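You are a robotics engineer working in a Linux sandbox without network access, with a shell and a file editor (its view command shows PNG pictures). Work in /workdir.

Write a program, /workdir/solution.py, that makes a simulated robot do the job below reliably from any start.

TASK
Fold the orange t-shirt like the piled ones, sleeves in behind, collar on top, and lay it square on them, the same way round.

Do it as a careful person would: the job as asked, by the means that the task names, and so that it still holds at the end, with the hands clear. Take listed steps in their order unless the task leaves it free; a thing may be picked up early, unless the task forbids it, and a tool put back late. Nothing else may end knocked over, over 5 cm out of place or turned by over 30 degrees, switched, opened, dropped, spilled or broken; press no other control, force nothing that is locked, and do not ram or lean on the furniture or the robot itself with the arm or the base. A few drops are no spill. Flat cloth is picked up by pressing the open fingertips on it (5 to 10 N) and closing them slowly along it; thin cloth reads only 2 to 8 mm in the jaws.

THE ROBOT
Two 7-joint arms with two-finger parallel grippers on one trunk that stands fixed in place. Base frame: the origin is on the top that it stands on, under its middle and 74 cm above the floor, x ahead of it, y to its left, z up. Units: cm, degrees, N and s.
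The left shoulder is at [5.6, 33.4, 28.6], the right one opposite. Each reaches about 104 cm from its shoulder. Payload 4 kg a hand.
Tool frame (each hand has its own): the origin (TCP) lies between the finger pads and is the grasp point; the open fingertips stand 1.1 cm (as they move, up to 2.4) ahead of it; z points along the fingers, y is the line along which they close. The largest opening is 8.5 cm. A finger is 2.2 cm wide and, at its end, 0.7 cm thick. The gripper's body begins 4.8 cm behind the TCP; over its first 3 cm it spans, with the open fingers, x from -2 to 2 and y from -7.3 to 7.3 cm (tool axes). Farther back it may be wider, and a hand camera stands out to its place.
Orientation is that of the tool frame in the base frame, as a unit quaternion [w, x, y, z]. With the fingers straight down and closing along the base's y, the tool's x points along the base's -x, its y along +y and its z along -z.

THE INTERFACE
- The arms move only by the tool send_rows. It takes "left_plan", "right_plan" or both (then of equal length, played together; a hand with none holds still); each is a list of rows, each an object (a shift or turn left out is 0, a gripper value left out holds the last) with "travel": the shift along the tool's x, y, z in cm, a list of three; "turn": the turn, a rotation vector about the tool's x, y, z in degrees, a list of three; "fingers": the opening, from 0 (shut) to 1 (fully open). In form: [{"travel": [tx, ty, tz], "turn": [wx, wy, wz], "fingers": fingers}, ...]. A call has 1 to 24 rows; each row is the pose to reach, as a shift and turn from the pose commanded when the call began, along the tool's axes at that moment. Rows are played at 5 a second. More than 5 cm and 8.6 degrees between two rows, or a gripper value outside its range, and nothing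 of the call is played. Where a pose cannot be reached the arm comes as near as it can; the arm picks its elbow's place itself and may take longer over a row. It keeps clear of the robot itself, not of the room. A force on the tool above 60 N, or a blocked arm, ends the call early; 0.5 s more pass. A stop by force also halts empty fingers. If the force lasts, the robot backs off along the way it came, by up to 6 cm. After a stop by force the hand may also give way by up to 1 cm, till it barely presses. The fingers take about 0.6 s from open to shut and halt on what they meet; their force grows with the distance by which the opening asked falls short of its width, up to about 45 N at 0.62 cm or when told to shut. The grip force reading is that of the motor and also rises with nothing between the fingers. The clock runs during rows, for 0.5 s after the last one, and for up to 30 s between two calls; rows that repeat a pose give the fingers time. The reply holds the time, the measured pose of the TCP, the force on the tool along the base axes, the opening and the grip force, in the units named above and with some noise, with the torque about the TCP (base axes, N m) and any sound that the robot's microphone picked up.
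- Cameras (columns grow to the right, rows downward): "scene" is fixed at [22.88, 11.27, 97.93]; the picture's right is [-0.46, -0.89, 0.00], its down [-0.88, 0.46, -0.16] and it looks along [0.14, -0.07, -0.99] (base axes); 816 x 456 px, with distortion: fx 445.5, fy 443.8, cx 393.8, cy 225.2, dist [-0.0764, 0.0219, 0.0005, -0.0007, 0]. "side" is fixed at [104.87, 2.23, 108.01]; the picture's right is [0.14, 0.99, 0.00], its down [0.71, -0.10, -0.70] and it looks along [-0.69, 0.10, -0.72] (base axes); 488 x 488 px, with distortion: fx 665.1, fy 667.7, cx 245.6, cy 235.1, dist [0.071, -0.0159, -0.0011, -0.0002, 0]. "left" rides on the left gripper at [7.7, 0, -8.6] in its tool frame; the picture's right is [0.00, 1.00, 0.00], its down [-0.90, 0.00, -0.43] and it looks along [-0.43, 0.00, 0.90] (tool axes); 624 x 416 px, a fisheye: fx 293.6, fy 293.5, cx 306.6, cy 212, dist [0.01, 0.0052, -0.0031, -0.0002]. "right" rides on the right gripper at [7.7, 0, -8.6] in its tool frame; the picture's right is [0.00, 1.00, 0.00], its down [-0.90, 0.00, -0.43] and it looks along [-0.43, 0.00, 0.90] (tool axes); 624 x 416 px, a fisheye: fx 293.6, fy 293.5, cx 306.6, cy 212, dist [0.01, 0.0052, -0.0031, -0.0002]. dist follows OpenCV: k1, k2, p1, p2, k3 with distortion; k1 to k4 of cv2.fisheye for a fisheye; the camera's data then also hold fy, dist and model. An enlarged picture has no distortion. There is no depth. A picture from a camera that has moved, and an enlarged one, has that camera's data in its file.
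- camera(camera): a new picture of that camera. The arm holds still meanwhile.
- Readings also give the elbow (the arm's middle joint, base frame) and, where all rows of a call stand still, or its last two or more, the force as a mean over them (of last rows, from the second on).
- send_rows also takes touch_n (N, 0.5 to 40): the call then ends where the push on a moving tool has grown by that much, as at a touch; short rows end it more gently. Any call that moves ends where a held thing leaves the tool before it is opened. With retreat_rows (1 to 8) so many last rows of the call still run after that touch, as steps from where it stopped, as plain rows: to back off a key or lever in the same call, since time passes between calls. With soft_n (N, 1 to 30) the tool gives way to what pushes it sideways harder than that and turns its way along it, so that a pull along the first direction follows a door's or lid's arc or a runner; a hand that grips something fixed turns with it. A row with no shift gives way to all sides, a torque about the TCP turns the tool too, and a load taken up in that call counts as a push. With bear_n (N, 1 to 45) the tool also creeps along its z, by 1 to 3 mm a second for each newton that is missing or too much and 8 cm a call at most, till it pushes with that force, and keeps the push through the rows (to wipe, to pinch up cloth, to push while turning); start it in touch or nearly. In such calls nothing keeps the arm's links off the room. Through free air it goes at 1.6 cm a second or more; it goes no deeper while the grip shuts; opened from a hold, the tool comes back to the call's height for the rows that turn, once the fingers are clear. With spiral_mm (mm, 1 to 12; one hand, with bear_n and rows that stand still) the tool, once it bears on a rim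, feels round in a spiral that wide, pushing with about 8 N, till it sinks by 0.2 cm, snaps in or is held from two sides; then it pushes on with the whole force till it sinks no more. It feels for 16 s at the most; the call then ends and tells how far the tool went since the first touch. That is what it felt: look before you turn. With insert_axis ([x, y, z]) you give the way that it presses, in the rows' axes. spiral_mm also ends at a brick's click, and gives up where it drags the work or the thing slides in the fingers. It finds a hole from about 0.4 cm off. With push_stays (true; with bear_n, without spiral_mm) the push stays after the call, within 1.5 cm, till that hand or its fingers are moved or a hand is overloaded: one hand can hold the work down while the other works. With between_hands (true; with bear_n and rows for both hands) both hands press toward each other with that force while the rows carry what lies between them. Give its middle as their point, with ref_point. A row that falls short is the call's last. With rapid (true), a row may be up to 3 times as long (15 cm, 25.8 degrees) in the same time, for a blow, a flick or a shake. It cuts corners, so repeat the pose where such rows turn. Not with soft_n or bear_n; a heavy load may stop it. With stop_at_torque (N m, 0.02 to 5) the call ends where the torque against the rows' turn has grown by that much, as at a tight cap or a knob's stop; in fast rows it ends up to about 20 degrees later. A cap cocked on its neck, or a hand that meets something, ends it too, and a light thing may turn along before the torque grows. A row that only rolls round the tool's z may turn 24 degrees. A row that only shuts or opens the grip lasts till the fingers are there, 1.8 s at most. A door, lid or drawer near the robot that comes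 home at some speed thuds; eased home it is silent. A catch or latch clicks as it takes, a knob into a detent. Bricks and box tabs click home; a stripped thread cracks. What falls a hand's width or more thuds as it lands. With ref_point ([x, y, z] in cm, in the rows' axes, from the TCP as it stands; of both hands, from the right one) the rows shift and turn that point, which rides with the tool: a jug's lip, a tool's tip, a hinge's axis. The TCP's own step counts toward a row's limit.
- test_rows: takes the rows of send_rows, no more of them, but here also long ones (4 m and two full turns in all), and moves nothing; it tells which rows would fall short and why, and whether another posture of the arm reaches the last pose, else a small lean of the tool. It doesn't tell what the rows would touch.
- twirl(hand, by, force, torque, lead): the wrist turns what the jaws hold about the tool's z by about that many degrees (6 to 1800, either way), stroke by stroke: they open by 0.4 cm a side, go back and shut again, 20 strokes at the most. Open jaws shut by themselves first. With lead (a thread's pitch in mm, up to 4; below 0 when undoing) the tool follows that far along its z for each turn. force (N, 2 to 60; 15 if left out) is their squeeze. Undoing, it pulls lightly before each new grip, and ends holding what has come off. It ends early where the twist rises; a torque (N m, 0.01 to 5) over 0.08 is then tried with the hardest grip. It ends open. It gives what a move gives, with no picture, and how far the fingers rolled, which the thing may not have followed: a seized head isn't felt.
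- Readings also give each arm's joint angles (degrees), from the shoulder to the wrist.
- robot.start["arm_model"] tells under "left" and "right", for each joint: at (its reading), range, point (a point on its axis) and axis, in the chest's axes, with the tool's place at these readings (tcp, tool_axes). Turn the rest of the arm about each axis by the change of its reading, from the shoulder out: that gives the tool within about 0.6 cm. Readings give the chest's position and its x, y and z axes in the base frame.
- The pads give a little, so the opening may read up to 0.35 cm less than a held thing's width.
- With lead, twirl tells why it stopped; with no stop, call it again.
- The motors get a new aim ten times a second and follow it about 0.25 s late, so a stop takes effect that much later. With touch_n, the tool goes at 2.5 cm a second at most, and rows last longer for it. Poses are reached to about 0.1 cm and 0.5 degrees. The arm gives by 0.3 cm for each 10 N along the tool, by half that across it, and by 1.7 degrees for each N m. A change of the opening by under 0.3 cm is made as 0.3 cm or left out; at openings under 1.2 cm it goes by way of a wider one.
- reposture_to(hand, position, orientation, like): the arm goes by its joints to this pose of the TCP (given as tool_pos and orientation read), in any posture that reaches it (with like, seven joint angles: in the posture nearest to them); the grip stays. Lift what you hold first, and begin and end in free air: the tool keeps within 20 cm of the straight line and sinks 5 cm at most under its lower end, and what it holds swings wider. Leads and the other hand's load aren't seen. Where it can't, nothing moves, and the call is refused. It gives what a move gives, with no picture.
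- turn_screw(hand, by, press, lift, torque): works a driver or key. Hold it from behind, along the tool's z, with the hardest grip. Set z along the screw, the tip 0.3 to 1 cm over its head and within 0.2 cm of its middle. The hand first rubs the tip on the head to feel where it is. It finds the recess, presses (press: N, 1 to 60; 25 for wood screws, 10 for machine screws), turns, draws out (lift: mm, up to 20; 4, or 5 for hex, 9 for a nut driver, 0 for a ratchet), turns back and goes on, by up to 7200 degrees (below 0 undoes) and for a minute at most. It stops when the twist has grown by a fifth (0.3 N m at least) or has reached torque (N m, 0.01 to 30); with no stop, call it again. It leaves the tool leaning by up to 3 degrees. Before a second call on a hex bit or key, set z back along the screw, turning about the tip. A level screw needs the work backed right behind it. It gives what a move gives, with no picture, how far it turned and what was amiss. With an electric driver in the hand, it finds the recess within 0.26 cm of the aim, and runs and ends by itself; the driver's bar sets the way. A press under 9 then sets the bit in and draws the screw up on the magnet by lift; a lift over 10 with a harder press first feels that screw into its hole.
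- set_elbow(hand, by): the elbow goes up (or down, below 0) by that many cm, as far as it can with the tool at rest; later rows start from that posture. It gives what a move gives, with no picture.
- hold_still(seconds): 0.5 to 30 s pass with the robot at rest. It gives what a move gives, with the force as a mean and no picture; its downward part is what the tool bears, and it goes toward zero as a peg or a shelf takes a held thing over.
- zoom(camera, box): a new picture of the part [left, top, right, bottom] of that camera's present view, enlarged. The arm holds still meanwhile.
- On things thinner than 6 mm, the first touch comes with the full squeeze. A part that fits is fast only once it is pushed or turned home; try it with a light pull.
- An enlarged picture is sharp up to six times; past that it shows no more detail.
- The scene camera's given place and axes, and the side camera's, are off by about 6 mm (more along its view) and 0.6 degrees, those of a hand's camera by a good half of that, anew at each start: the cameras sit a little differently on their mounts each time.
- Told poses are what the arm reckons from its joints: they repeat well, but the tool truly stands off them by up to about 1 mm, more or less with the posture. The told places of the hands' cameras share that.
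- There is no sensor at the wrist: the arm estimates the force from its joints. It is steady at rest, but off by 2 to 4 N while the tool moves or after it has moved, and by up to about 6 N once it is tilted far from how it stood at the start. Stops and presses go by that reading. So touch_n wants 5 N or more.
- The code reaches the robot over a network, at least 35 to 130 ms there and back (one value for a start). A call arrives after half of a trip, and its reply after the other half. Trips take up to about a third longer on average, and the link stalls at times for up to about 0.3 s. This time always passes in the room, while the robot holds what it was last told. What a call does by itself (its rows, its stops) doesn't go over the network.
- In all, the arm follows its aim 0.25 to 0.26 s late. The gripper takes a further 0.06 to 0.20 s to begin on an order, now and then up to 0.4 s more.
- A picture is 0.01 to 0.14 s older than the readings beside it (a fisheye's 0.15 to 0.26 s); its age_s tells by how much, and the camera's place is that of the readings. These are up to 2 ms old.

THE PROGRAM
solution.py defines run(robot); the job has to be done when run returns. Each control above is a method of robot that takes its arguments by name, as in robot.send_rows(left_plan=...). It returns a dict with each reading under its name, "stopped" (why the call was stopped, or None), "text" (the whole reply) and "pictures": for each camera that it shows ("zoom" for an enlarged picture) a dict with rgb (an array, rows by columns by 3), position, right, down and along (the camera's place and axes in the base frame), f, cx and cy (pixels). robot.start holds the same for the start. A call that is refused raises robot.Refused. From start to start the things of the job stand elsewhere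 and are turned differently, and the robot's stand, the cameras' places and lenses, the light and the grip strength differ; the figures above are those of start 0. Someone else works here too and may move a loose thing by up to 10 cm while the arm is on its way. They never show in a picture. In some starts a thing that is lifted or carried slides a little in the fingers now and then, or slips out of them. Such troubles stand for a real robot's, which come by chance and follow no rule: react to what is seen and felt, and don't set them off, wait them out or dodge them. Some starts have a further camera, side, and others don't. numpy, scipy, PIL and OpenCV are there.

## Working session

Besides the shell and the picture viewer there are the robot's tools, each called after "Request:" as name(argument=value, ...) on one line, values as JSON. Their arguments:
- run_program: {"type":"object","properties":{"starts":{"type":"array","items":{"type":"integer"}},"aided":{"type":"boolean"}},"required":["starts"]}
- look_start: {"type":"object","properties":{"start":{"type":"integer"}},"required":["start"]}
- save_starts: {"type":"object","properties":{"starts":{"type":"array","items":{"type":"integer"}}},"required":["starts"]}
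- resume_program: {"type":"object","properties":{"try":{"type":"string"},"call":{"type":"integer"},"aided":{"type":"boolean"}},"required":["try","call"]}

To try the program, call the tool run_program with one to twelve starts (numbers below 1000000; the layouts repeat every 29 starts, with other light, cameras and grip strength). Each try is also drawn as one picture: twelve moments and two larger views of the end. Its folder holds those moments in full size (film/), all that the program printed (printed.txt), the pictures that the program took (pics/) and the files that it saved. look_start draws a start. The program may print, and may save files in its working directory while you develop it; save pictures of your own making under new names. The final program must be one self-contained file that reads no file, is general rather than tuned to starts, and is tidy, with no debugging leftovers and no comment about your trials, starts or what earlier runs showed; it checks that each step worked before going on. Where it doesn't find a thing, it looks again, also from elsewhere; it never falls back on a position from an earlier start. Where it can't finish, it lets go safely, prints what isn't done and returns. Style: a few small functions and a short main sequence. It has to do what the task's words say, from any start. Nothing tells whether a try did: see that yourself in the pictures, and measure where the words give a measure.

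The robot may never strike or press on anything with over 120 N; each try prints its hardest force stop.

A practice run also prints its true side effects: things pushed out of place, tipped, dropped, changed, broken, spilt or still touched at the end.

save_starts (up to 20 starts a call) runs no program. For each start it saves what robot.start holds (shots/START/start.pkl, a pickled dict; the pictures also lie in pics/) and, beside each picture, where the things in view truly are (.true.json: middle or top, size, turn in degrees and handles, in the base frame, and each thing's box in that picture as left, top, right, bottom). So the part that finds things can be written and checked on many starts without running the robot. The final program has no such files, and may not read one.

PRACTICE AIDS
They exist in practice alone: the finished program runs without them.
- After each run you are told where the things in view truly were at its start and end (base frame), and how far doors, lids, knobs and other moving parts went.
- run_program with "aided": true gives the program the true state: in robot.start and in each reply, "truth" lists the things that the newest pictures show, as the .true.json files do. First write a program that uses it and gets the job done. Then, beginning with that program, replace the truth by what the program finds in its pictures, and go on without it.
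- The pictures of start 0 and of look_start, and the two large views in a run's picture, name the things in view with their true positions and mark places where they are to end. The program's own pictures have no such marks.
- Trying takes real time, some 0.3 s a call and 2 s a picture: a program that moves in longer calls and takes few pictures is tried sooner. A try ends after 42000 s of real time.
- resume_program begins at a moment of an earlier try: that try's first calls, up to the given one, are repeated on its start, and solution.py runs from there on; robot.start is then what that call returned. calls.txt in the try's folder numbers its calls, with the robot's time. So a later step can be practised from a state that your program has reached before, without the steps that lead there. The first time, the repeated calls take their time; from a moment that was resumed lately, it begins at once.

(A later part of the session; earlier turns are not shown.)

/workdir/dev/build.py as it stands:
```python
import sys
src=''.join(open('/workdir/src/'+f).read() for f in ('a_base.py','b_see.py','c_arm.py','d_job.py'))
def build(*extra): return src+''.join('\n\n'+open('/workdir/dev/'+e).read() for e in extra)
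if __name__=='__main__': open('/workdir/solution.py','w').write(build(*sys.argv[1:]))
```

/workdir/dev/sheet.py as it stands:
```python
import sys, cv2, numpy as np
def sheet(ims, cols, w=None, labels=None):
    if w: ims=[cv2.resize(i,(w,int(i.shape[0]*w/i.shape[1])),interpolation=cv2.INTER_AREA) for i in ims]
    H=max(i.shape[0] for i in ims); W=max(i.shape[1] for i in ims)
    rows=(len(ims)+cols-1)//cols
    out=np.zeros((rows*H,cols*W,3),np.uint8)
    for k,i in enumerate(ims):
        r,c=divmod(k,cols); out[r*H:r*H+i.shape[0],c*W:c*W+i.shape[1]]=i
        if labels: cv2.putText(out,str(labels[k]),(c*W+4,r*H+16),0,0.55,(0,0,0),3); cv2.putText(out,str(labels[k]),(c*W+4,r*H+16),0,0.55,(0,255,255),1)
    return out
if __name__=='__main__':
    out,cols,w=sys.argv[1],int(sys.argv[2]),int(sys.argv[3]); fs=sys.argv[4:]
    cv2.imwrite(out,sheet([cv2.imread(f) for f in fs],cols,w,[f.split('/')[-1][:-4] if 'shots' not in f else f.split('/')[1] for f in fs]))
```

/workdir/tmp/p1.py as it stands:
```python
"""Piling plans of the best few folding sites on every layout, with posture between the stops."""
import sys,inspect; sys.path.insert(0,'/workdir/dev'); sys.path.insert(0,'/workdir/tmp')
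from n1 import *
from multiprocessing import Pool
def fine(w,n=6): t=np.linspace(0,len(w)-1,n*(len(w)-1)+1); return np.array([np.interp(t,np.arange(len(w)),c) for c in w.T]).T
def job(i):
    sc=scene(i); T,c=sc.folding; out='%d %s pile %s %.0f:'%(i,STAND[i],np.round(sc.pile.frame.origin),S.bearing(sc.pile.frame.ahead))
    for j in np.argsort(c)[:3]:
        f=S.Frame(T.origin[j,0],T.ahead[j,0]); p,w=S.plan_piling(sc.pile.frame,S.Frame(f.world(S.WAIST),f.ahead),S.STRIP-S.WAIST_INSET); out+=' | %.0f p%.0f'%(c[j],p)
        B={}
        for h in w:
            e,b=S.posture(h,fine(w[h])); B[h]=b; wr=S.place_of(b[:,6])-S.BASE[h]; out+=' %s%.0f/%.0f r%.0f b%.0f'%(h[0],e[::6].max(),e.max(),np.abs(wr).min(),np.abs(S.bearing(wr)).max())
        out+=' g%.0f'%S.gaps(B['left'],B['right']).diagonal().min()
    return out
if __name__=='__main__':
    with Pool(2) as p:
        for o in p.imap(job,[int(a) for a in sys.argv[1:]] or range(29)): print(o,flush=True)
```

```bash
cd /workdir; tail -70 runs/022_start508/log.txt | cut -c1-260; cat dev/harness.py
```

```text
79 t165.3 w4003 fold_and_pile/look_for_shirt/look_at right TRUTH own [[24.7,-47.8,0.4],[49.7,-40.7,0.5],[42.7,-8.1,0.5],[11.2,-24.4,0.1]] neck [25.3,-7.3,0.2] open 0.85 top 2.9
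   match n11 0.76 at (23.5,-4.9) 111 area 1284
   match n7 0.11 at (24.1,-5.9) 115 area 1284
80 t169.9 w4017 pinch/hover_over/travel  | l [18,-13.6,12.2,-69.1,-0.1,0.2] F[0,0,-0] w2.96 ff0 q[44,44,-54,92,39,64,-39] | r [29.5,-45.1,12.3,-68.7,-4.5,11.4] F[1,-1,-1] w3.0 ff0 q[-24,16,15,124,-13,52,-21]
81 t169.9 w4019 tuck/pinch/hover_over left TRUTH own [[24.7,-47.8,0.4],[49.7,-40.7,0.5],[42.7,-8.1,0.5],[11.2,-24.4,0.1]] neck [25.3,-7.3,0.2] open 0.85 top 2.9
82 t169.9 w4022 tuck/pinch/hover_over right TRUTH own [[24.7,-47.8,0.4],[49.7,-40.7,0.5],[42.7,-8.1,0.5],[11.2,-24.4,0.1]] neck [25.3,-7.3,0.2] open 0.85 top 2.9
83 t172.1 w4037 tuck/pinch/press_and_close  | l [18.3,-13.4,2.1,-69.1,0,-0.6] F[-1,-0,-1] w2.96 ff0 q[47,52,-47,98,48,51,-46] | r [29.6,-44.9,2.3,-69.2,-4.6,11.8] F[-0,0,-1] w3.03 ff0 q[-28,31,10,130,-22,32,-12]
84 t173.9 w4084 tuck/pinch/press_and_close  | l [18.3,-13.5,0.2,-69.1,0.2,-0.1] F[0,-0,1] w2.96 ff1 q[48,54,-45,98,49,50,-47] !! stopped in row 1 (left hand): TOUCH li 
85 t175.6 w4157 tuck/pinch/press_and_close  | r [29.6,-44.9,0.7,-69.2,-4.6,11.7] F[1,0,3] w3.03 ff1 q[-30,34,8,130,-24,29,-10] !! stopped in row 1 (right hand): TOUCH l 
86 t177.2 w4234 tuck/pinch/press_and_close  | l [18.3,-13.6,0.3,-69.1,0.3,-0.2] F[-0,1,2] w0.44 ff6 q[48,54,-45,98,49,49,-47] | r [29.6,-45,0.6,-69.2,-4.6,11.8] F[0,-0,6] w0.33 ff6 q[-30,34,8,130,-24,29,-10]
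87 t179.1 w4315 fold_and_pile/tuck/carry  | l [31.3,-8.4,15.9,-69,-0,-0.3] F[0,-1,0] w0.44 ff7 q[26,42,-56,88,37,69,-20] | r [42.6,-39.9,16,-68.8,-5,8.5] F[0,0,-1] w0.3 ff5 q[-6,22,15,105,-13,62,-42]
88 t179.1 w4321 do_job/fold_and_pile/tuck scene TRUTH own [[42.6,-44.7,11.4],[49.5,-41.1,0.4],[42.5,-8.3,0.4],[27.4,-17.4,4.1]] neck [31,-5.3,8] open 0.38 top 17.4
89 t179.1 w4326 do_job/fold_and_pile/tuck side TRUTH own [[42.5,-44.7,11.4],[49.5,-41.1,0.4],[42.5,-8.3,0.4],[28,-17.2,3.8]] neck [30.3,-5.5,7.9] open 0.38 top 17.3
90 t182.4 w4453 fold_and_pile/tuck/carry  | l [17.2,-13.7,1.1,-68.9,-0,0.2] F[0,-0,-0] w0.44 ff7 q[49,53,-46,98,48,51,-47] | r [28.6,-45.2,1.2,-69,-5,9] F[1,-0,0] w0.3 ff5 q[-29,32,8,132,-19,26,-15]
91 t182.4 w4459 do_job/fold_and_pile/tuck scene TRUTH own [[33,-49.8,0.5],[48.9,-41.6,0.4],[42,-8.7,0.4],[26.9,-20.6,0.1]] neck [23.4,-8.1,0.2] open 0.7 top 2.7
92 t182.4 w4465 do_job/fold_and_pile/tuck side TRUTH own [[33,-49.8,0.5],[48.9,-41.6,0.4],[42,-8.7,0.4],[26.9,-20.6,0.1]] neck [23.4,-8.1,0.2] open 0.7 top 2.7
93 t184.9 w4537 tuck/let_go/glide  | l [16.3,-14,13.2,-68.9,-0,0.2] F[0,0,1] w2.52 ff0 q[46,44,-54,91,38,66,-41] | r [27.6,-45.6,13.2,-69,-4.9,8.9] F[2,-1,-0] w2.48 ff0 q[-24,13,14,126,-9,51,-24]
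94 t189.9 w4554 look_for_shirt/look_at/travel  | l [32.5,37.5,44.1,10,0.1,0.4] F[1,0,-0] w8.47 ff0 q[-39,-5,-25,82,-2,103,4] | r [37.9,-22.4,45.9,18.4,-0.1,-0.2] F[0,-0,-0] w8.51 ff0 q[7,5,-13,69,2,106,-1]
95 t189.9 w4556 fold_and_pile/look_for_shirt/look_at right TRUTH own [[33.3,-49.9,0.4],[48.9,-41.6,0.4],[42,-8.7,0.4],[26.9,-20.6,0.1]] neck [23.5,-8.1,0.2] open 0.71 top 2.6
   match n11 0.71 at (22.0,-6.7) 112 area 1051
   match n7 0.10 at (22.4,-6.7) 114 area 1051
96 t195.1 w4574 pinch/hover_over/travel  | l [31.6,-7.3,12.2,-68.5,-0.4,-0.3] F[1,-1,0] w3.03 ff0 q[25,45,-55,93,40,64,-22] | r [45.3,-40.1,12,-68.7,0.1,-0.1] F[-1,-0,0] w3.0 ff0 q[-5,24,7,110,-4,46,-55]
97 t198.2 w4585 hover_over/unwind/settle  | l [31.6,-7.4,12.2,-68.8,-0.3,-0.1] F[-0,1,0] w3.03 ff0 q[44,34,-20,93,13,55,-0]
98 t198.2 w4587 tuck/pinch/hover_over left TRUTH own [[33.3,-49.9,0.4],[48.9,-41.6,0.4],[42,-8.7,0.4],[26.9,-20.6,0.1]] neck [23.5,-8.1,0.2] open 0.71 top 2.6
99 t198.2 w4590 tuck/pinch/hover_over right TRUTH own [[33.3,-49.9,0.4],[48.9,-41.6,0.4],[42,-8.7,0.4],[26.9,-20.6,0.1]] neck [23.5,-8.1,0.2] open 0.71 top 2.6
100 t199.9 w4609 tuck/pinch/press_and_close  | l [31.4,-7.4,1.9,-68.5,-0.1,-0.1] F[0,1,1] w3.03 ff0 q[47,43,-16,99,17,40,-4] | r [45,-40.3,2,-68.7,0,0] F[-1,1,-1] w3.0 ff0 q[-7,35,5,116,-6,29,-52]
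101 t201.6 w4670 tuck/pinch/press_and_close  | l [31.4,-7.5,0.2,-68.5,-0,-0.3] F[-1,-0,2] w3.03 ff0 q[48,45,-16,99,18,38,-4] !! stopped in row 1 (left hand): TOUCH li 
102 t203.3 w4735 tuck/pinch/press_and_close  | r [45.1,-40.3,0.4,-68.7,0.1,0.1] F[-1,1,3] w3.0 ff0 q[-7,38,5,116,-7,27,-52] !! stopped in row 1 (right hand): TOUCH l 
103 t204.9 w4808 tuck/pinch/press_and_close  | l [31.5,-7.6,0.3,-68.5,0.1,-0.3] F[-0,2,3] w0.41 ff5 q[48,45,-16,99,18,38,-4] | r [45.1,-40.4,0.4,-68.8,0.3,0.1] F[-2,0,4] w0.3 ff5 q[-8,38,5,116,-7,26,-51]
104 t207.4 w4897 fold_and_pile/tuck/carry  | l [18.5,-12.6,16,-68.5,0,0.3] F[-0,1,-0] w0.41 ff5 q[61,31,-20,91,12,60,-16] | r [32.3,-45.5,16,-68.8,-0.3,-0.2] F[0,-0,1] w0.3 ff5 q[-16,8,11,124,-2,48,-41]
105 t207.4 w4903 do_job/fold_and_pile/tuck scene TRUTH own [[33.2,-49.7,0.3],[34.1,-45.6,9.8],[26.2,-15.1,1.1],[26.9,-20.7,0.1]] neck [17.6,-10.6,9.1] open 0.27 top 17.0
106 t207.4 w4907 do_job/fold_and_pile/tuck side TRUTH own [[33.2,-49.7,0.3],[34.1,-45.6,9.8],[26.2,-15.1,1.1],[26.9,-20.7,0.1]] neck [17.8,-10.5,9] open 0.27 top 17.0
107 t210.6 w5025 fold_and_pile/tuck/carry  | l [31.3,-7.5,1.2,-69,-0.1,-0.2] F[0,0,-0] w0.41 ff6 q[47,44,-16,99,18,39,-4] | r [44.9,-40.3,1.2,-68.8,-0.1,0.3] F[1,-1,0] w0.3 ff5 q[-6,37,6,116,-8,28,-50]
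108 t210.6 w5030 do_job/fold_and_pile/tuck scene TRUTH own [[33.2,-49.7,0.3],[40.1,-43.8,0.3],[26.8,-15.2,0.1],[27,-20.7,0.1]] neck [24.5,-7.8,0.2] open 0.49 top 3.6
109 t210.6 w5036 do_job/fold_and_pile/tuck side TRUTH own [[33.2,-49.7,0.3],[40.1,-43.9,0.3],[26.8,-15.2,0.1],[27,-20.7,0.1]] neck [24.5,-7.8,0.2] open 0.49 top 3.6
110 t213.7 w5090 tuck/let_go/glide  | l [32.3,-7,13.1,-69,-0.3,-0.2] F[1,-1,-1] w2.48 ff0 q[43,34,-20,92,13,56,1] | r [45.8,-39.9,13.2,-68.8,-0,0.2] F[-0,-1,-1] w2.44 ff0 q[-3,23,10,108,-5,49,-53]
111 t218.7 w5106 look_for_shirt/look_at/travel  | l [32.6,37.5,44.1,9.8,0.1,0.2] F[1,-0,0] w8.51 ff0 q[3,-6,11,83,1,103,-2] | r [36.2,-23.2,46,17.8,-0.1,-0.1] F[-0,-0,-0] w8.47 ff0 q[10,2,-8,72,0,106,-0]
112 t218.7 w5108 fold_and_pile/look_for_shirt/look_at right TRUTH own [[33.2,-49.7,0.3],[40,-43.8,0.3],[26.8,-15.2,0.1],[27,-20.7,0.1]] neck [24.4,-7.8,0.2] open 0.5 top 3.6
   match n11 0.45 at (22.0,-7.0) 112 area 716
   match n7 0.10 at (23.2,-6.5) 113 area 716
   box (29.6,-27.0) 113.0 42.0 x 18.8
   WAIST {}
113 t222.6 w5120 look_for_pile/look_at/travel  | l [31.3,10.4,46.1,-41.9,3.5,-3.4] F[0,-0,-0] w8.51 ff0 q[26,2,-16,72,0,101,0] | r [32.8,-37.6,44,-9.5,0,0.3] F[0,-0,-1] w8.47 ff0 q[-4,-5,5,82,0,102,0]
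114 t222.6 w5122 pile_up/look_for_pile/look_at left TRUTH own [[33.2,-49.7,0.3],[40,-43.8,0.3],[26.8,-15.2,0.1],[27,-20.7,0.1]] neck [24.4,-7.8,0.2] open 0.5 top 3.6
   pile True (29.7,11.7) 149.6 21.7 x 18.1
   piling 68.4
115 t227.3 w5137 pinch/hover_over/travel  | l [35.2,-26.6,12.8,23.2,-36.6,-15.4] F[0,-0,1] w6.03 ff0 q[44,71,-12,27,-26,96,-72] | r [25.4,-30.8,12.2,22.8,-18.6,-8.1] F[0,-1,0] w5.99 ff0 q[11,17,-2,127,5,56,6]
116 t227.3 w5139 pile_up/pinch/hover_over left TRUTH own [[33.2,-49.7,0.3],[40,-43.8,0.3],[26.8,-15.2,0.1],[27,-20.7,0.1]] neck [24.4,-7.8,0.2] open 0.5 top 3.6
117 t227.3 w5141 pile_up/pinch/hover_over right TRUTH own [[33.2,-49.7,0.3],[40,-43.8,0.3],[26.8,-15.2,0.1],[27,-20.7,0.1]] neck [24.4,-7.8,0.2] open 0.5 top 3.6
118 t229.5 w5149 pile_up/pinch/press_and_close  | l [35,-26.8,2.7,23.1,-36.8,-15.7] F[-1,-0,0] w6.03 ff0 q[44,78,-12,31,-26,86,-66] | r [25.5,-30.7,2.4,22.7,-18.4,-7.8] F[1,1,-0] w5.99 ff0 q[12,32,-1,132,7,35,4]
119 t231.6 w5200 pile_up/pinch/press_and_close  | l [35.1,-26.8,0.7,22.5,-36.9,-15.8] F[-1,-1,3] w5.07 ff0 q[44,80,-12,30,-26,86,-64] !! stopped in row 1 (left hand): TOUCH li 
120 t233.5 w5262 pile_up/pinch/press_and_close  | r [25.4,-30.7,0.3,22.7,-18.3,-7.8] F[0,0,4] w6.03 ff0 q[12,36,-0,133,7,30,3] !! stopped in row 1 (right hand): TOUCH l 
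121 t235.1 w5328 pile_up/pinch/press_and_close  | l [35.2,-26.8,0.9,22.6,-36.8,-16.2] F[-1,-2,5] w0.44 ff10 q[44,79,-12,31,-26,85,-64] | r [25.5,-30.6,0.7,22.7,-18.4,-7.9] F[1,-1,16] w1.52 ff5 q[12,36,-0,133,7,32,3]
122 t240.3 w5563 pile_up/hang/carry  | l [21,22.6,28.8,59.1,-6.1,-56.9] F[-3,-2,0] w0.37 ff24 q[-55,6,-12,133,-32,90,-1] | r [15.9,13.9,28.6,59.7,-35.3,11.6] F[-1,0,-1] w0.55 ff18 q[32,34,-39,79,-17,77,-2]
123 t240.3 w5568 pile_up/pile_up/hang scene TRUTH own [[14.9,12.1,9.8],[23.1,20.5,11.4],[17.5,15.7,13.4],[19.8,18.2,14.2]] neck [15.7,20.7,8.9] open 0.12 top 31.0
124 t240.3 w5572 pile_up/pile_up/hang side TRUTH own [[15.5,11.7,9.8],[23.6,20.2,11.5],[17.9,15.4,13.4],[20.2,17.9,14.2]] neck [16.3,20.2,8.8] open 0.12 top 31.1
125 t244.6 w5764 pile_up/pile_up/carry  | l [39.9,12,6.5,59.8,10.7,-52.5] F[-2,-2,1] w0.37 ff23 q[-33,52,-30,136,-93,30,47] | r [34.6,2.8,6.7,59.7,-51.3,6.8] F[-1,0,-0] w0.55 ff18 q[18,70,-30,60,-7,92,22]
126 t244.6 w5769 fold_and_pile/pile_up/pile_up scene TRUTH own [[18.2,7.1,5.2],[30.8,17.3,5.4],[24,13.4,4.7],[27.2,14.1,4.9]] neck [20.7,17.8,4.3] open 0.29 top 8.9
127 t244.6 w5775 fold_and_pile/pile_up/pile_up side TRUTH own [[18.2,7.1,5.2],[30.8,17.3,5.4],[24,13.4,4.7],[27.2,14.1,4.9]] neck [20.7,17.8,4.3] open 0.29 top 8.9
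128 t247.4 w5838 pile_up/let_go/glide  | l [39.9,12,18.6,59.7,11,-52.6] F[-1,-2,1] w3.55 ff0 q[-30,26,-24,133,-71,46,10] | r [34.6,2.8,18.6,59.8,-42.7,11.8] F[2,0,-1] w3.48 ff0 q[14,52,-34,69,-10,90,20]
129 t247.4 w5839 do_job/fold_and_pile/pile_up scene TRUTH own [[18.1,7.1,4.9],[30.5,17.4,5.5],[23.7,13.5,4.5],[27,14.1,4.7]] neck [20.7,17.8,4.3] open 0.3 top 8.8
130 t247.4 w5840 do_job/fold_and_pile/pile_up side TRUTH own [[18.1,7.1,4.9],[30.5,17.4,5.5],[23.7,13.5,4.5],[27,14.1,4.7]] neck [20.7,17.8,4.3] open 0.3 top 8.8
131 t247.4 w5842 do_job/fold_and_pile/pile_up scene TRUTH own [[18.1,7.1,4.9],[30.5,17.4,5.5],[23.7,13.5,4.5],[27,14.1,4.7]] neck [20.7,17.8,4.3] open 0.3 top 8.8
   ALL [{'name': 'orange t-shirt', 'centre': [30.6, 11.1, 5.9], 'corners': [[18.2, 6.2, 4.3], [34.5, -0.4, 7.0], [42.5, 14.2, 6.5], [26.2, 25.4, 4.7]], 'top_z': 8.8, 'own_corners': [[18.1, 7.1, 4.9], [30.5, 17.4, 5.5], [23.7, 13.5, 4.5], [27.0, 14.1, 4.7]], 'l
132 t253.1 w5858 look_for_shirt/look_at/travel  | l [31.4,10.2,46.1,-41.9,3.5,-2.9] F[1,-0,-0] w8.51 ff0 q[-3,4,-50,71,4,102,-4] | r [32.5,-37.7,44.1,-10.2,-0.1,-0.2] F[-1,-0,-0] w8.51 ff0 q[-17,-5,-6,82,-0,103,1]
133 t256.2 w5866 look_at/unwind/settle  | l [31.5,10.2,46.1,-41.6,3.6,-3] F[1,-0,-0] w8.51 ff0 q[32,2,-10,72,1,101,-0]
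134 t256.2 w5868 inspect/look_for_shirt/look_at left TRUTH own [[18.1,7.1,4.9],[30.5,17.4,5.5],[23.7,13.5,4.5],[27,14.1,4.7]] neck [20.7,17.8,4.3] open 0.3 top 8.8
   match n7 0.21 at (19.4,17.9) 153 area 423
   flaws {'edges': 0.51, 'size': 0.67, 'sticks': 0.52, 'is': 0.67, 'front': 0.36, 'collar': 0.23, 'pile': 0.0}
   PRINT The shirt lies folded on the pile.
import time as _time, sys as _sys
_LOG = open('log.txt', 'w'); _T0 = _time.time(); _N = [0]
def log(*a): _LOG.write(' '.join(map(str, a)) + '\n'); _LOG.flush()
def _r(v, n=1): return str(np.round(np.asarray(v, float), n).tolist()).replace(' ', '').replace('.0,', ',').replace('.0]', ']')
def _c(z): return '(%.1f,%.1f)' % (np.real(z), np.imag(z))
def _where():
    f = _sys._getframe(2); st = []
    while f:
        if f.f_globals is globals() and not f.f_code.co_name.startswith(('_', '<')) and f.f_code.co_name not in ('call', 'move', 'run', 'picture'): st.append(f.f_code.co_name)
        f = f.f_back
    return '/'.join(st[::-1][-3:])
class _Out(BaseException): pass
_call = Rig.call
def _logged(self, control, **k):
    if _time.time() - _T0 > WALL and not self.holding: raise _Out()
    r = _call(self, control, **k); _N[0] += 1
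    head = '%d t%.1f w%d %s %s' % (_N[0], self.state['time_s'], _time.time() - _T0, _where(), k.get('camera', ''))
    if control == 'camera':
        for t in r.get('truth') or []:
            if 'own_corners' in t: head += ' TRUTH own %s neck %s open %s top %s' % (_r(t['own_corners']), _r(t['neck']), t['lies_open'], t['top_z'])
    else:
        for h in HANDS:
            if h + '_plan' in k or k.get('hand') == h: head += ' | %s %s F%s w%s ff%.0f q%s' % (h[0], _r(self.pose(h)), _r(r[h + '_force'], 0), r[h + '_grip_width'], r[h + '_finger_force'], _r(r[h + '_joint angles'], 0))
        odd = [l for l in r['text'].split('\n') if l and not l.startswith(('left_', 'right_', 'chest', 'time', 'truth')) and 'joints allow' not in l]
        if r['stopped'] or odd: head += ' !! %s %s' % (str(r['stopped'])[:110].replace('the force on the tool changed by as much as was asked; the commanded pose now', 'TOUCH'), str(odd)[:200] if not r['stopped'] else '')
    log(head); return r
Rig.call = _logged
def _spy(name, after):
    f = globals()[name]
    def _g(*a, **k):
        r = f(*a, **k); after(r, *a, **k); return r
    globals()[name] = _g
def _shots(r, rig, *a, **k):
    for c in ('scene', 'side'):
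        if c in rig.robot.start['pictures']: rig.call('camera', camera=c)
_spy('carry', _shots)
_spy('match', lambda r, m, e, *a, **k: log('   match n%d %.2f at %s %.0f area %d' % (sum(map(len, e)), r[0], _c(r[1].origin), bearing(r[1].ahead), area(m))))
_spy('folding_sites', lambda r, *a: log('   folding min %.1f' % r[1].min()))
_spy('plan_piling', lambda r, *a: 'folding_sites' in _where() or log('   piling %.1f' % r[0]))
_spy('ready_to_fold', lambda r, sc, v, f, n: log('   ready', r, n, area(v.printed), sleeves_aside(sc, v.shirt, f), '%.1f' % tucking_cost(sc, f)))
_spy('choose_site', lambda r, *a: log('   site %.1f %s %.0f' % (r[0], _c(r[1].origin), bearing(r[1].ahead))))
_spy('find_pile', lambda r, *a: log('   pile', r[1], '%s %.1f %.1f x %.1f' % (_c(r[0].frame.origin), bearing(r[0].frame.ahead), r[0].length, r[0].width)))
_spy('flaws_of', lambda r, *a: log('   flaws', {k.split()[1]: round(float(x), 2) for k, x in r.items()}))
_spy('box_round', lambda r, *a: log('   box %s %.1f %.1f x %.1f' % (_c(r.frame.origin), bearing(r.frame.ahead), r.length, r.width)))
_pile_up = pile_up
WAISTS = []
def pile_up(rig, *a):
    v = WAISTS.pop(0) if WAISTS else {}; old = {k: globals()[k] for k in v}; globals().update(v); log('   WAIST', v)
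    try: _pile_up(rig, *a)
    finally: globals().update(old)
    _shots(None, rig); log('   ALL', rig.call('camera', camera='scene').get('truth'))
_inspect = inspect
FORCE = 0
def inspect(*a):
    global FORCE
    view, flaw, gravity = _inspect(*a); FORCE -= 1
    return view, flaw, (gravity if FORCE < 0 else 2)
_spy('free_edge', lambda r, *a: log('   free_edge %s %.0f' % (_c(r.origin), bearing(r.ahead))))
_spy('is_safe', lambda r, *a: r or log('   PRINT unsafe'))
_print = print
def print(*a, **k):
    _print(*a, **k)
    if not k: log('   PRINT', *a)
_run = run
def run(robot):
    v = VARIANTS.get((*robot.start['left_tool_pos'], *robot.start['right_tool_pos']), {}); globals().update(v); log(v)
    try: _run(robot)
    except _Out: print('wall')
    except Exception:
        import traceback; log(traceback.format_exc()); print('EXC')
WALL = 6000
VARIANTS = {}
```

```bash
cd /workdir; python3 dev/build.py; grep -h "folding min\|  piling \|ready" runs/022_start508/log.txt; cat tmp/n1.py; nproc; time python3 tmp/p1.py
```

```text
   folding min 25.2
   ready False 1 47.1875 False 0.4
   piling 40.6
   ready True 2 48.3125 True 1.2
   piling 68.4
import sys,pickle,json; sys.path.insert(0,'/workdir/dev')
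import mock,numpy as np,cv2
from mock import STAND
from sheet import sheet
from multiprocessing import Pool
S=mock.load(); T=pickle.load(open('/workdir/tmp/tables.pkl','rb'))
def scene(i):
    tr=json.load(open(f'/workdir/shots/{i}/pics/000_scene.true.json'))['things']; b=[t for t in tr if 'blue' in t['name']][0]
    S.find_table=lambda p:T[STAND[i]]; sc=S.Scene([]); sc.place_pile(S.Box(S.Frame(complex(*b['centre'][:2]),S.heading(b['yaw']+90)),21.7,17.8)); sc.heap=complex(*tr[0]['centre'][:2]); return sc
def px(z): return np.rint(S.xy(np.asarray(z)-S.MAP_CORNER)[...,::-1]*4).astype(np.int32)
OUT=np.array([5.35j,-4.2+14j,-12.7+24.3j,-18.6+20.3j,-17.4+15.3j,-41.5+15.3j]); OUT=np.r_[OUT,np.conj(OUT[::-1]),-1.7]
def base(sc):
    im=np.where((sc.edge>0)[...,None],np.uint8([170,200,220]),np.uint8([120,120,120])); im[sc.clear<0]=(170,100,50); im=im.copy()
    p=sc.pile.frame; cv2.line(im,px(p.origin),px(p.world(10)),(255,255,255),2); cv2.circle(im,px(sc.heap),40,(0,100,255),1); return im
def fin(im): return im[:400,80:700][::-1,::-1].copy()
def job(i):
    sc=scene(i); im=base(sc); F,c=sc.folding
    for k,col in zip(np.argsort(c)[:3],((0,0,255),(0,160,0),(255,0,255))):
        f=S.Frame(F.origin[k,0],F.ahead[k,0]); cv2.polylines(im,[px(f.world(OUT))],True,col,2)
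    return fin(im),'%d %s'%(i,np.sort(c)[:3].round())
if __name__=='__main__':
    ids=[int(a) for a in sys.argv[1:]]
    with Pool(2) as p: R=p.map(job,ids)
    cv2.imwrite('/workdir/tmp/a.png',sheet([r[0] for r in R],4,440,[r[1] for r in R]))
2
0 A pile (44+28j) 118: | 19 p8 l0/0 r42 b50 r2/3 r36 b96 g5 | 23 p9 l0/0 r44 b54 r3/3 r35 b95 g4 | 26 p15 l5/5 r44 b44 r3/3 r33 b93 g4
1 A pile (50+30j) 155: | 7 p4 l0/0 r43 b46 r0/0 r43 b91 g5 | 9 p4 l0/0 r42 b46 r0/0 r39 b94 g5 | 12 p4 l0/0 r41 b45 r1/1 r35 b97 g5
2 B pile (25+12j) -166: | 18 p15 l1/6 r19 b88 r0/0 r30 b56 g3 | 21 p19 l0/5 r21 b89 r0/0 r25 b40 g2 | 23 p10 l1/1 r21 b57 r1/1 r24 b40 g6
3 A pile (48+40j) 149: | 6 p4 l0/0 r44 b42 r0/0 r41 b91 g5 | 7 p4 l0/0 r42 b39 r0/0 r44 b91 g5 | 9 p4 l0/0 r40 b46 r0/0 r39 b94 g4
4 B pile (29+9j) 167: | 16 p13 l0/0 r26 b76 r0/0 r33 b33 g3 | 24 p21 l0/0 r25 b77 r1/1 r29 b37 g2 | 25 p11 l0/0 r28 b57 r1/1 r25 b34 g6
5 B pile (34+26j) -172: | 10 p8 l0/5 r21 b75 r0/0 r48 b50 g4 | 11 p9 l0/1 r24 b69 r0/0 r40 b50 g3 | 12 p10 l1/10 r19 b79 r0/0 r43 b50 g4
6 B pile (32+20j) -161: | 16 p14 l0/1 r24 b72 r0/0 r37 b40 g3 | 18 p8 l0/3 r22 b74 r0/0 r34 b51 g4 | 18 p10 l0/0 r26 b55 r3/3 r25 b44 g6
7 A pile (53+24j) 123: | 15 p9 l1/1 r48 b48 r0/0 r40 b91 g5 | 16 p10 l1/1 r44 b48 r1/1 r39 b95 g5 | 20 p11 l1/1 r41 b44 r3/3 r25 b99 g5
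8 A pile (47+35j) 124: | 9 p6 l0/0 r46 b46 r0/0 r43 b91 g5 | 11 p6 l0/0 r42 b46 r0/0 r39 b94 g5 | 14 p5 l0/0 r42 b41 r0/0 r44 b94 g5
9 C pile (25-10j) 22: | 15 p9 l2/2 r29 b78 r0/0 r32 b31 g4 | 15 p11 l4/4 r27 b78 r0/0 r32 b34 g4 | 18 p14 l4/4 r28 b35 r0/0 r29 b54 g6
10 A pile (45+41j) 122: | 14 p11 l2/2 r46 b42 r1/1 r41 b91 g4 | 14 p11 l3/3 r43 b41 r0/0 r41 b91 g4 | 16 p11 l3/3 r43 b48 r0/0 r40 b91 g4
11 A pile (50+37j) 109: | 12 p8 l0/0 r41 b45 r1/1 r41 b91 g4 | 13 p10 l0/0 r43 b47 r1/1 r38 b91 g4 | 18 p10 l0/0 r38 b43 r1/1 r40 b93 g4
12 C pile (26-16j) 15: | 11 p7 l1/1 r35 b78 r0/0 r30 b34 g4 | 11 p9 l2/2 r28 b78 r0/0 r30 b32 g4 | 11 p10 l3/3 r30 b78 r0/0 r30 b34 g4
13 A pile (40+37j) 150: | 7 p4 l0/0 r38 b46 r0/0 r41 b91 g5 | 9 p4 l0/0 r37 b43 r0/0 r39 b94 g5 | 11 p5 l0/0 r41 b46 r1/1 r36 b91 g4
14 A pile (53+26j) 148: | 10 p4 l0/0 r45 b46 r0/0 r39 b94 g5 | 10 p5 l0/0 r46 b48 r0/0 r40 b91 g5 | 13 p5 l0/0 r44 b45 r1/1 r35 b97 g5
15 B pile (30+12j) 149: | 23 p15 l2/2 r28 b40 r2/2 r28 b79 g4 | 27 p14 l2/2 r30 b35 r1/1 r27 b79 g4 | 35 p31 l2/2 r30 b43 r0/0 r29 b77 g1
16 A pile (43+30j) 106: | 25 p12 l0/0 r46 b50 r1/1 r38 b91 g4 | 26 p14 l0/0 r44 b53 r1/1 r35 b95 g2 | 31 p17 l0/0 r39 b46 r4/4 r32 b95 g2
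17 A pile (42+26j) 131: | 20 p8 l0/0 r42 b50 r3/3 r33 b95 g4 | 25 p7 l0/0 r44 b51 r1/1 r34 b88 g4 | 27 p14 l1/1 r43 b43 r3/3 r33 b88 g4
18 B pile (30+19j) 178: | 13 p11 l0/4 r21 b74 r1/1 r41 b45 g4 | 14 p12 l0/4 r21 b79 r1/1 r40 b45 g3 | 15 p11 l0/1 r25 b70 r0/0 r37 b42 g4
19 A pile (39+34j) 140: | 11 p5 l0/0 r38 b48 r0/0 r40 b92 g4 | 12 p6 l0/0 r40 b44 r0/0 r38 b91 g4 | 17 p8 l0/0 r41 b44 r3/3 r33 b93 g4
20 B pile (31+23j) 177: | 15 p13 l0/2 r24 b72 r1/1 r40 b46 g4 | 15 p13 l0/1 r25 b68 r1/1 r40 b46 g3 | 16 p15 l2/2 r29 b49 r0/0 r27 b77 g4
21 B pile (25+6j) 180: | 22 p17 l1/6 r20 b92 r0/0 r25 b41 g2 | 22 p19 l0/1 r24 b74 r0/0 r25 b41 g2 | 23 p14 l0/4 r19 b91 r0/0 r30 b41 g4
22 B pile (23+13j) -147: | 24 p16 l2/6 r19 b80 r0/0 r26 b42 g4 | 24 p21 l8/8 r26 b101 r0/0 r27 b47 g4 | 26 p23 l2/5 r19 b83 r0/0 r27 b49 g2
23 B pile (23+12j) 151: | 32 p17 l2/2 r23 b43 r3/3 r26 b87 g4 | 34 p19 l2/2 r25 b38 r4/4 r25 b79 g4 | 38 p18 l2/2 r25 b41 r3/3 r26 b79 g4
24 A pile (48+42j) 109: | 21 p14 l2/2 r36 b48 r1/1 r27 b88 g4 | 22 p21 l0/0 r41 b45 r3/3 r41 b91 g2 | 23 p20 l0/0 r39 b43 r3/3 r44 b91 g2
25 B pile (30+23j) 180: | 14 p12 l0/2 r24 b72 r0/0 r41 b46 g4 | 14 p12 l0/4 r21 b75 r1/1 r43 b49 g4 | 16 p14 l0/6 r20 b86 r1/1 r44 b49 g4
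26 B pile (24+6j) 154: | 47 p18 l2/2 r21 b41 r3/3 r26 b75 g4 | 50 p41 l0/0 r28 b72 r12/12 r23 b40 g1 | 51 p18 l2/2 r21 b43 r3/3 r27 b75 g4
27 B pile (23+13j) -159: | 22 p19 l5/5 r21 b83 r0/0 r29 b49 g3 | 23 p15 l0/6 r20 b93 r0/0 r27 b40 g4 | 23 p21 l1/5 r20 b82 r0/0 r27 b40 g2
28 A pile (46+28j) 118: | 16 p8 l0/0 r43 b50 r2/2 r36 b96 g5 | 22 p9 l0/0 r45 b54 r3/3 r35 b95 g4 | 25 p15 l0/0 r44 b49 r3/3 r33 b93 g2
real	1m11.341s
user	2m17.371s
sys	0m0.572s
```

```bash
cd /workdir; cat dev/fin.py; cat tmp/f10.py; cat tmp/f2.py; ls runs | cut -c1-3 | uniq -c; grep -l "WAIST" runs/*/log.txt | wc -l
```

```text
import sys,glob,os,re,json; sys.path.insert(0,'/workdir/dev')
from cam import *; from sheet import sheet
heading=lambda d:np.exp(1j*np.radians(d))
def pile_of(run):
    i=int(run.split('start')[1])%29; b=[t for t in json.load(open(f'/workdir/shots/{i}/pics/000_scene.true.json'))['things'] if 'blue' in t['name']][0]
    return complex(*b['centre'][:2]),heading(b['yaw']+90)
def rect(p,o,a,z,S=11,half=17):
    g=(half-(np.arange(2*half*S)+.5)/S); W=o+a*(g[:,None]+1j*g[None]); uv=project(p,np.dstack([W.real,W.imag,np.full(W.shape,z)])).astype(np.float32)
    return cv2.remap(p['rgb'],uv[...,0],uv[...,1],cv2.INTER_CUBIC)[...,::-1].copy()
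def boxes(im,S=11,half=17):
    for m,c in ((0,(255,120,0)),(2.5,(0,0,0))): cv2.rectangle(im,(round(S*(half-9.45-m)),round(S*(half-11.45-m))),(round(S*(half+9.45+m)),round(S*(half+11.45+m))),c,1)
    return im
def crop(p,c,r=20,N=374):
    u=project(p,np.array([c]))[0]; d=np.linalg.norm(np.array(c)-p['position']); k=r/d*p['f']; M=np.float32([[N/2/k,0,N/2-u[0]*N/2/k],[0,N/2/k,N/2-u[1]*N/2/k]]); return cv2.warpAffine(p['rgb'],M,(N,N),flags=cv2.INTER_CUBIC)[...,::-1].copy()
if __name__=='__main__':
    ims=[];labs=[]
    for run in sys.argv[1:]:
        o,a=pile_of(run); F=[f for f in sorted(glob.glob(f'/workdir/runs/{run}/pics/*.png'))]; last=lambda pat,k=1:load([f for f in F if re.search(pat,f)][-k])
        ims+=[boxes(rect(last('left|right'),o,a,5.5)),crop(last('side',3),[o.real+10*a.real,o.imag+10*a.imag,16],24),crop(last('side',2),[o.real,o.imag,6]),crop(last('side'),[o.real,o.imag,6])]; labs+=[run,'','','']
    cv2.imwrite('/workdir/tmp/a.png',sheet(ims,4,None,labs))
"""all piled results, enlarged with local contrast; pickles the views"""
import sys,glob,os,re,ast,pickle; sys.path.insert(0,'/workdir/dev')
from fin import *
out=[]
for d in sorted(glob.glob('/workdir/runs/0[12][0-9]_start*')):
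    run=os.path.basename(d)
    if run<sys.argv[1] or not os.path.exists(d+'/log.txt'): continue
    L=open(d+'/log.txt').read().split('\n'); F=[f for f in sorted(glob.glob(d+'/pics/*.png')) if not os.path.basename(f).startswith('000') and re.search('left|right',os.path.basename(f))]; k=0; T=None
    for l in L:
        m=re.match(r'\d+ t\S+ w\d+ (\S+) (left|right)( TRUTH own (\S+) neck (\S+) open \S+ top (\S+)|$)',l)
        if m: last=F[k] if k<len(F) else None,m; k+=1
        m=re.match(r'   pile True \((\S+),(\S+)\) (\S+) (\S+) x (\S+)',l)
        if m: est=[float(a) for a in m.groups()]
        if l.startswith('   ALL ['): T={t['name'].split()[-2]:t for t in ast.literal_eval(l[7:])}
        if l.startswith('   flaws') and T and 'blue' in T:
            f,m=last; out.append(dict(run=run,f=f,est=est,T=T,neck=ast.literal_eval(m[5]),own=ast.literal_eval(m[4]),flaws=l))
pickle.dump(out,open('/workdir/tmp/piled.pkl','wb')); print(len(out))
ims=[];labs=[]
for o in out:
    b=o['T']['blue']; c=complex(*b['centre'][:2]); a=heading(b['yaw']+90); a*=np.sign((heading(o['est'][2])/a).real)
    im=rect(load(o['f']),c,a,5.5,11,16); ims.append(boxes(im,11,16)); labs.append(o['run'].replace('start','')+' '+os.path.basename(o['f'])[:3])
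cv2.imwrite('/workdir/tmp/a.png',sheet(ims,5,None,labs))
"""True place of every piled shirt in the true pile's frame."""
import sys,glob,os,re,ast,numpy as np
H=lambda d:np.exp(1j*np.radians(d)); R=[]
for d in sorted(glob.glob('/workdir/runs/0[12][0-9]_start*')):
    if not os.path.exists(d+'/log.txt') or os.path.basename(d)<sys.argv[1]: continue
    est=None
    for l in open(d+'/log.txt'):
        m=re.match(r'   pile True \((\S+),(\S+)\) (\S+)',l)
        if m: est=complex(float(m[1]),float(m[2])),float(m[3])
        m=re.match(r'   box \S+ \S+ (\S+) x (\S+)',l)
        if m: box=m[1],m[2]
        if l.startswith('   ALL ['):
            T={t['name'].split()[-2]:t for t in ast.literal_eval(l[7:])}
            if 'blue' not in T or 'orange' not in T: print(os.path.basename(d),'hidden'); continue
            o=complex(*T['blue']['centre'][:2]); a=H(T['blue']['yaw']+90); a*=np.sign((H(est[1])/a).real); f=lambda p:(complex(*p[:2])-o)/a
            c=np.array([f(p) for p in T['orange']['corners']]); n=f(T['orange']['neck']); e=(est[0]-o)/a
            top=c[c.real>0]; bot=c[c.real<0]
            if len(top)!=2: print(os.path.basename(d),'odd'); continue
            row=[e.real,e.imag,np.degrees(np.angle(H(est[1])/a)),top.real.mean(),bot.real.mean(),top.imag.max(),top.imag.min(),bot.imag.max(),bot.imag.min(),n.real,n.imag,n.imag-top.imag.mean(),T['orange']['top_z']]; R.append(row)
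            print('%-13s est %4.1f %4.1f %4.1f | top %4.1f bottom %5.1f | top L %4.1f R %5.1f bottom L %4.1f R %5.1f | neck %4.1f %4.1f rel %4.1f z %.1f'%(os.path.basename(d),*row),'pile %4.0f'%np.degrees(np.angle(a)),'strip',*box)
R=np.array(R); print(np.round(R.mean(0),1)); print(np.round(R.std(0),1))
      1 003
      1 004
     12 005
      2 006
      6 008
      1 009
      1 010
     12 011
      6 012
      6 013
      6 014
      6 015
      6 016
      6 017
      6 018
      6 019
      1 020
      6 021
     12 022
39
```

```bash
cd /workdir; python3 tmp/f10.py 016; python3 tmp/f2.py 016
```

```text
34
016_start17   est -0.4 -0.7 -0.5 | top  9.1 bottom -10.9 | top L  8.8 R  -8.9 bottom L  8.5 R  -8.9 | neck 10.0  0.1 rel  0.1 z 8.0 pile  131 strip 43.6 20.2
016_start24   est  0.5 -0.3 -0.6 | top 10.5 bottom -11.1 | top L  8.6 R  -8.6 bottom L  8.2 R  -8.2 | neck 10.7  0.4 rel  0.4 z 8.5 pile  109 strip 42.1 18.1
016_start25   est -0.4  0.4  2.0 | top  9.3 bottom -12.4 | top L  9.3 R  -7.4 bottom L  8.1 R  -8.2 | neck 10.3  0.7 rel -0.3 z 9.3 pile  178 strip 41.8 18.4
016_start26   est -0.1  0.4  2.1 | top  9.2 bottom -11.1 | top L  9.4 R -10.3 bottom L  7.9 R  -8.3 | neck 10.1 -1.5 rel -1.1 z 8.2 pile  152 strip 43.4 18.8
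016_start9    est -0.1  0.1  1.6 | top  8.3 bottom -11.4 | top L  8.7 R  -8.7 bottom L  8.9 R  -8.3 | neck  8.4  0.2 rel  0.2 z 8.4 pile   22 strip 43.1 19.0
017_start13   est -0.0  0.6  0.6 | top  8.3 bottom -11.3 | top L  9.7 R  -9.6 bottom L  8.7 R  -9.4 | neck  8.6 -1.7 rel -1.8 z 8.8 pile  149 strip 42.5 19.3
017_start19   est -0.0  0.4  0.3 | top  7.8 bottom -11.7 | top L  8.2 R -11.4 bottom L  8.3 R  -8.6 | neck  8.9 -2.4 rel -0.8 z 8.4 pile  140 strip 42.1 20.0
017_start23   est -0.1  0.3 -0.4 | top  7.9 bottom -11.5 | top L 10.3 R  -9.0 bottom L 10.4 R  -8.3 | neck  9.2  0.7 rel -0.0 z 9.0 pile  151 strip 43.3 19.9
018_start1    est -0.2  0.8  0.6 | top  9.6 bottom -11.2 | top L  8.1 R -10.3 bottom L  8.3 R  -8.6 | neck 10.1 -2.1 rel -1.0 z 8.5 pile  155 strip 42.7 18.6
018_start28   est -0.2 -0.2 -0.1 | top  9.2 bottom -10.8 | top L  8.2 R -10.2 bottom L  8.7 R  -8.5 | neck 12.7 -2.0 rel -1.0 z 9.6 pile  118 strip 42.1 18.7
019_start414  est  0.2 -0.1 -0.1 | top  9.8 bottom -10.3 | top L  8.6 R  -8.7 bottom L  8.0 R  -8.3 | neck 10.3  0.6 rel  0.7 z 9.0 pile  124 strip 41.9 19.6
019_start417  est -0.1 -0.3 -0.1 | top  9.3 bottom -11.4 | top L  9.4 R  -9.1 bottom L  8.0 R  -8.9 | neck  9.9  0.1 rel -0.1 z 8.1 pile  109 strip 43.3 19.2
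019_start420  est -0.5 -0.5 -0.2 | top  9.5 bottom -11.6 | top L  8.4 R -10.3 bottom L  8.6 R  -8.9 | neck  9.9 -0.4 rel  0.6 z 8.3 pile  148 strip 42.9 19.6
019_start421  est -0.3  0.2  0.4 | top  8.7 bottom -11.6 | top L  8.6 R  -9.8 bottom L  8.3 R  -8.8 | neck  8.8 -1.8 rel -1.2 z 8.4 pile  149 strip 43.0 18.5
019_start428  est  0.1 -0.1  1.0 | top  9.5 bottom -11.0 | top L  8.5 R  -8.8 bottom L  8.3 R  -8.7 | neck  9.7 -0.1 rel  0.1 z 8.8 pile -147 strip 43.6 18.5
021_start437  est -0.4  0.7 -1.0 | top  9.1 bottom -11.8 | top L 10.4 R  -8.0 bottom L  9.0 R  -7.2 | neck  9.6  2.6 rel  1.4 z 8.2 pile -166 strip 43.2 19.6
021_start437  est -0.4  0.7 -0.3 | top  9.3 bottom -11.4 | top L  9.9 R  -8.2 bottom L 10.0 R  -8.4 | neck 10.0  2.0 rel  1.2 z 8.2 pile -166 strip 43.4 19.7
021_start439  est -0.4  0.2 -0.6 | top 10.3 bottom -11.1 | top L  7.6 R  -7.9 bottom L  9.1 R  -7.5 | neck  9.8  2.7 rel  2.9 z 9.0 pile  165 strip 42.4 19.0
021_start439  est -0.4  0.2  0.4 | top 10.0 bottom -11.2 | top L  9.8 R  -5.8 bottom L  8.3 R  -7.5 | neck 10.6 -0.7 rel -2.6 z 9.5 pile  165 strip 42.6 17.9
021_start440  est -0.9 -0.2  0.6 | top  8.0 bottom -12.4 | top L  8.8 R -10.0 bottom L  9.0 R  -8.7 | neck  8.9 -0.3 rel  0.3 z 7.8 pile -172 strip 42.8 19.6
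021_start440  est -0.9 -0.1 -0.3 | top  8.0 bottom -11.9 | top L  9.9 R  -8.4 bottom L  9.3 R  -8.5 | neck  8.1  1.5 rel  0.7 z 8.2 pile -172 strip 42.2 19.2
021_start445  est -0.5 -0.0  0.4 | top  9.5 bottom -11.3 | top L 10.5 R  -8.1 bottom L  8.5 R  -9.3 | neck 10.2 -1.1 rel -2.2 z 8.3 pile  122 strip 42.4 20.8
021_start445  est -0.6  0.0  0.2 | top  8.4 bottom -11.7 | top L  9.7 R  -9.9 bottom L  8.8 R  -9.7 | neck  9.6 -1.0 rel -0.9 z 8.5 pile  122 strip 43.1 19.9
021_start455  est -0.2  0.1  0.6 | top  8.7 bottom -11.8 | top L 10.5 R -10.0 bottom L  9.1 R  -8.7 | neck 10.4 -3.1 rel -3.3 z 8.5 pile  174 strip 43.0 19.7
021_start455  est -0.5 -0.2  1.3 | top  9.2 bottom -11.3 | top L 10.0 R  -8.0 bottom L  8.0 R  -8.2 | neck 10.8  2.0 rel  1.0 z 9.6 pile  174 strip 43.1 18.3
021_start462  est -0.3 -0.1  1.7 | top  9.1 bottom -11.8 | top L  9.4 R -10.7 bottom L  8.0 R  -9.6 | neck 10.1  0.5 rel  1.2 z 7.7 pile -156 strip 43.5 19.2
022_start493  est -0.3 -0.3  0.0 | top 10.5 bottom -10.6 | top L  8.0 R  -6.5 bottom L  7.6 R  -9.4 | neck 11.2 -0.3 rel -1.0 z 8.6 pile  119 strip 41.9 19.6
022_start494  est  0.4 -0.3 -0.2 | top 10.2 bottom  -9.9 | top L  8.8 R  -8.9 bottom L  7.9 R  -8.6 | neck 10.1 -0.1 rel  0.0 z 8.4 pile  155 strip 42.8 19.3
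022_start496  est -0.6 -0.1 -0.4 | top  9.6 bottom -10.5 | top L  8.5 R  -9.9 bottom L  7.8 R  -9.0 | neck 10.5 -1.0 rel -0.3 z 8.4 pile  149 strip 42.5 18.2
022_start499  est -0.4  0.6 -0.5 | top  8.5 bottom -10.8 | top L 11.6 R  -7.1 bottom L  8.7 R  -8.0 | neck 11.0  1.5 rel -0.8 z 9.3 pile -161 strip 43.4 18.8
022_start500  est  0.1 -0.6  0.2 | top  9.6 bottom -11.1 | top L  7.6 R  -9.4 bottom L  8.6 R  -9.2 | neck  9.7 -1.0 rel -0.1 z 8.3 pile  123 strip 42.8 19.5
022_start502  est -0.0  1.2 -0.4 | top  9.3 bottom -11.4 | top L 10.2 R  -7.4 bottom L  9.1 R  -8.3 | neck  9.8  0.4 rel -1.0 z 8.2 pile   24 strip 44.0 19.0
022_start508  est -0.3  0.4  0.6 | top  8.3 bottom -10.3 | top L 11.1 R  -9.5 bottom L  8.3 R  -8.3 | neck 10.6 -0.2 rel -0.9 z 8.8 pile  149 strip 42.0 18.8
022_start511  est -0.5 -0.0  0.3 | top 10.0 bottom -11.4 | top L  8.3 R  -9.7 bottom L  7.7 R  -9.2 | neck 10.6 -0.4 rel  0.3 z 8.3 pile  176 strip 43.2 20.5
022_start518  est -0.3 -0.2  3.0 | top 10.5 bottom -10.9 | top L 10.2 R  -8.2 bottom L  8.0 R  -9.3 | neck 11.3  0.6 rel -0.4 z 8.4 pile  177 strip 43.0 20.0
[ -0.3   0.1   0.3   9.2 -11.3   9.2  -8.9   8.5  -8.6  10.   -0.1  -0.3
   8.6]
[0.3 0.4 0.9 0.8 0.5 1.  1.2 0.6 0.6 0.9 1.4 1.2 0.5]
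```

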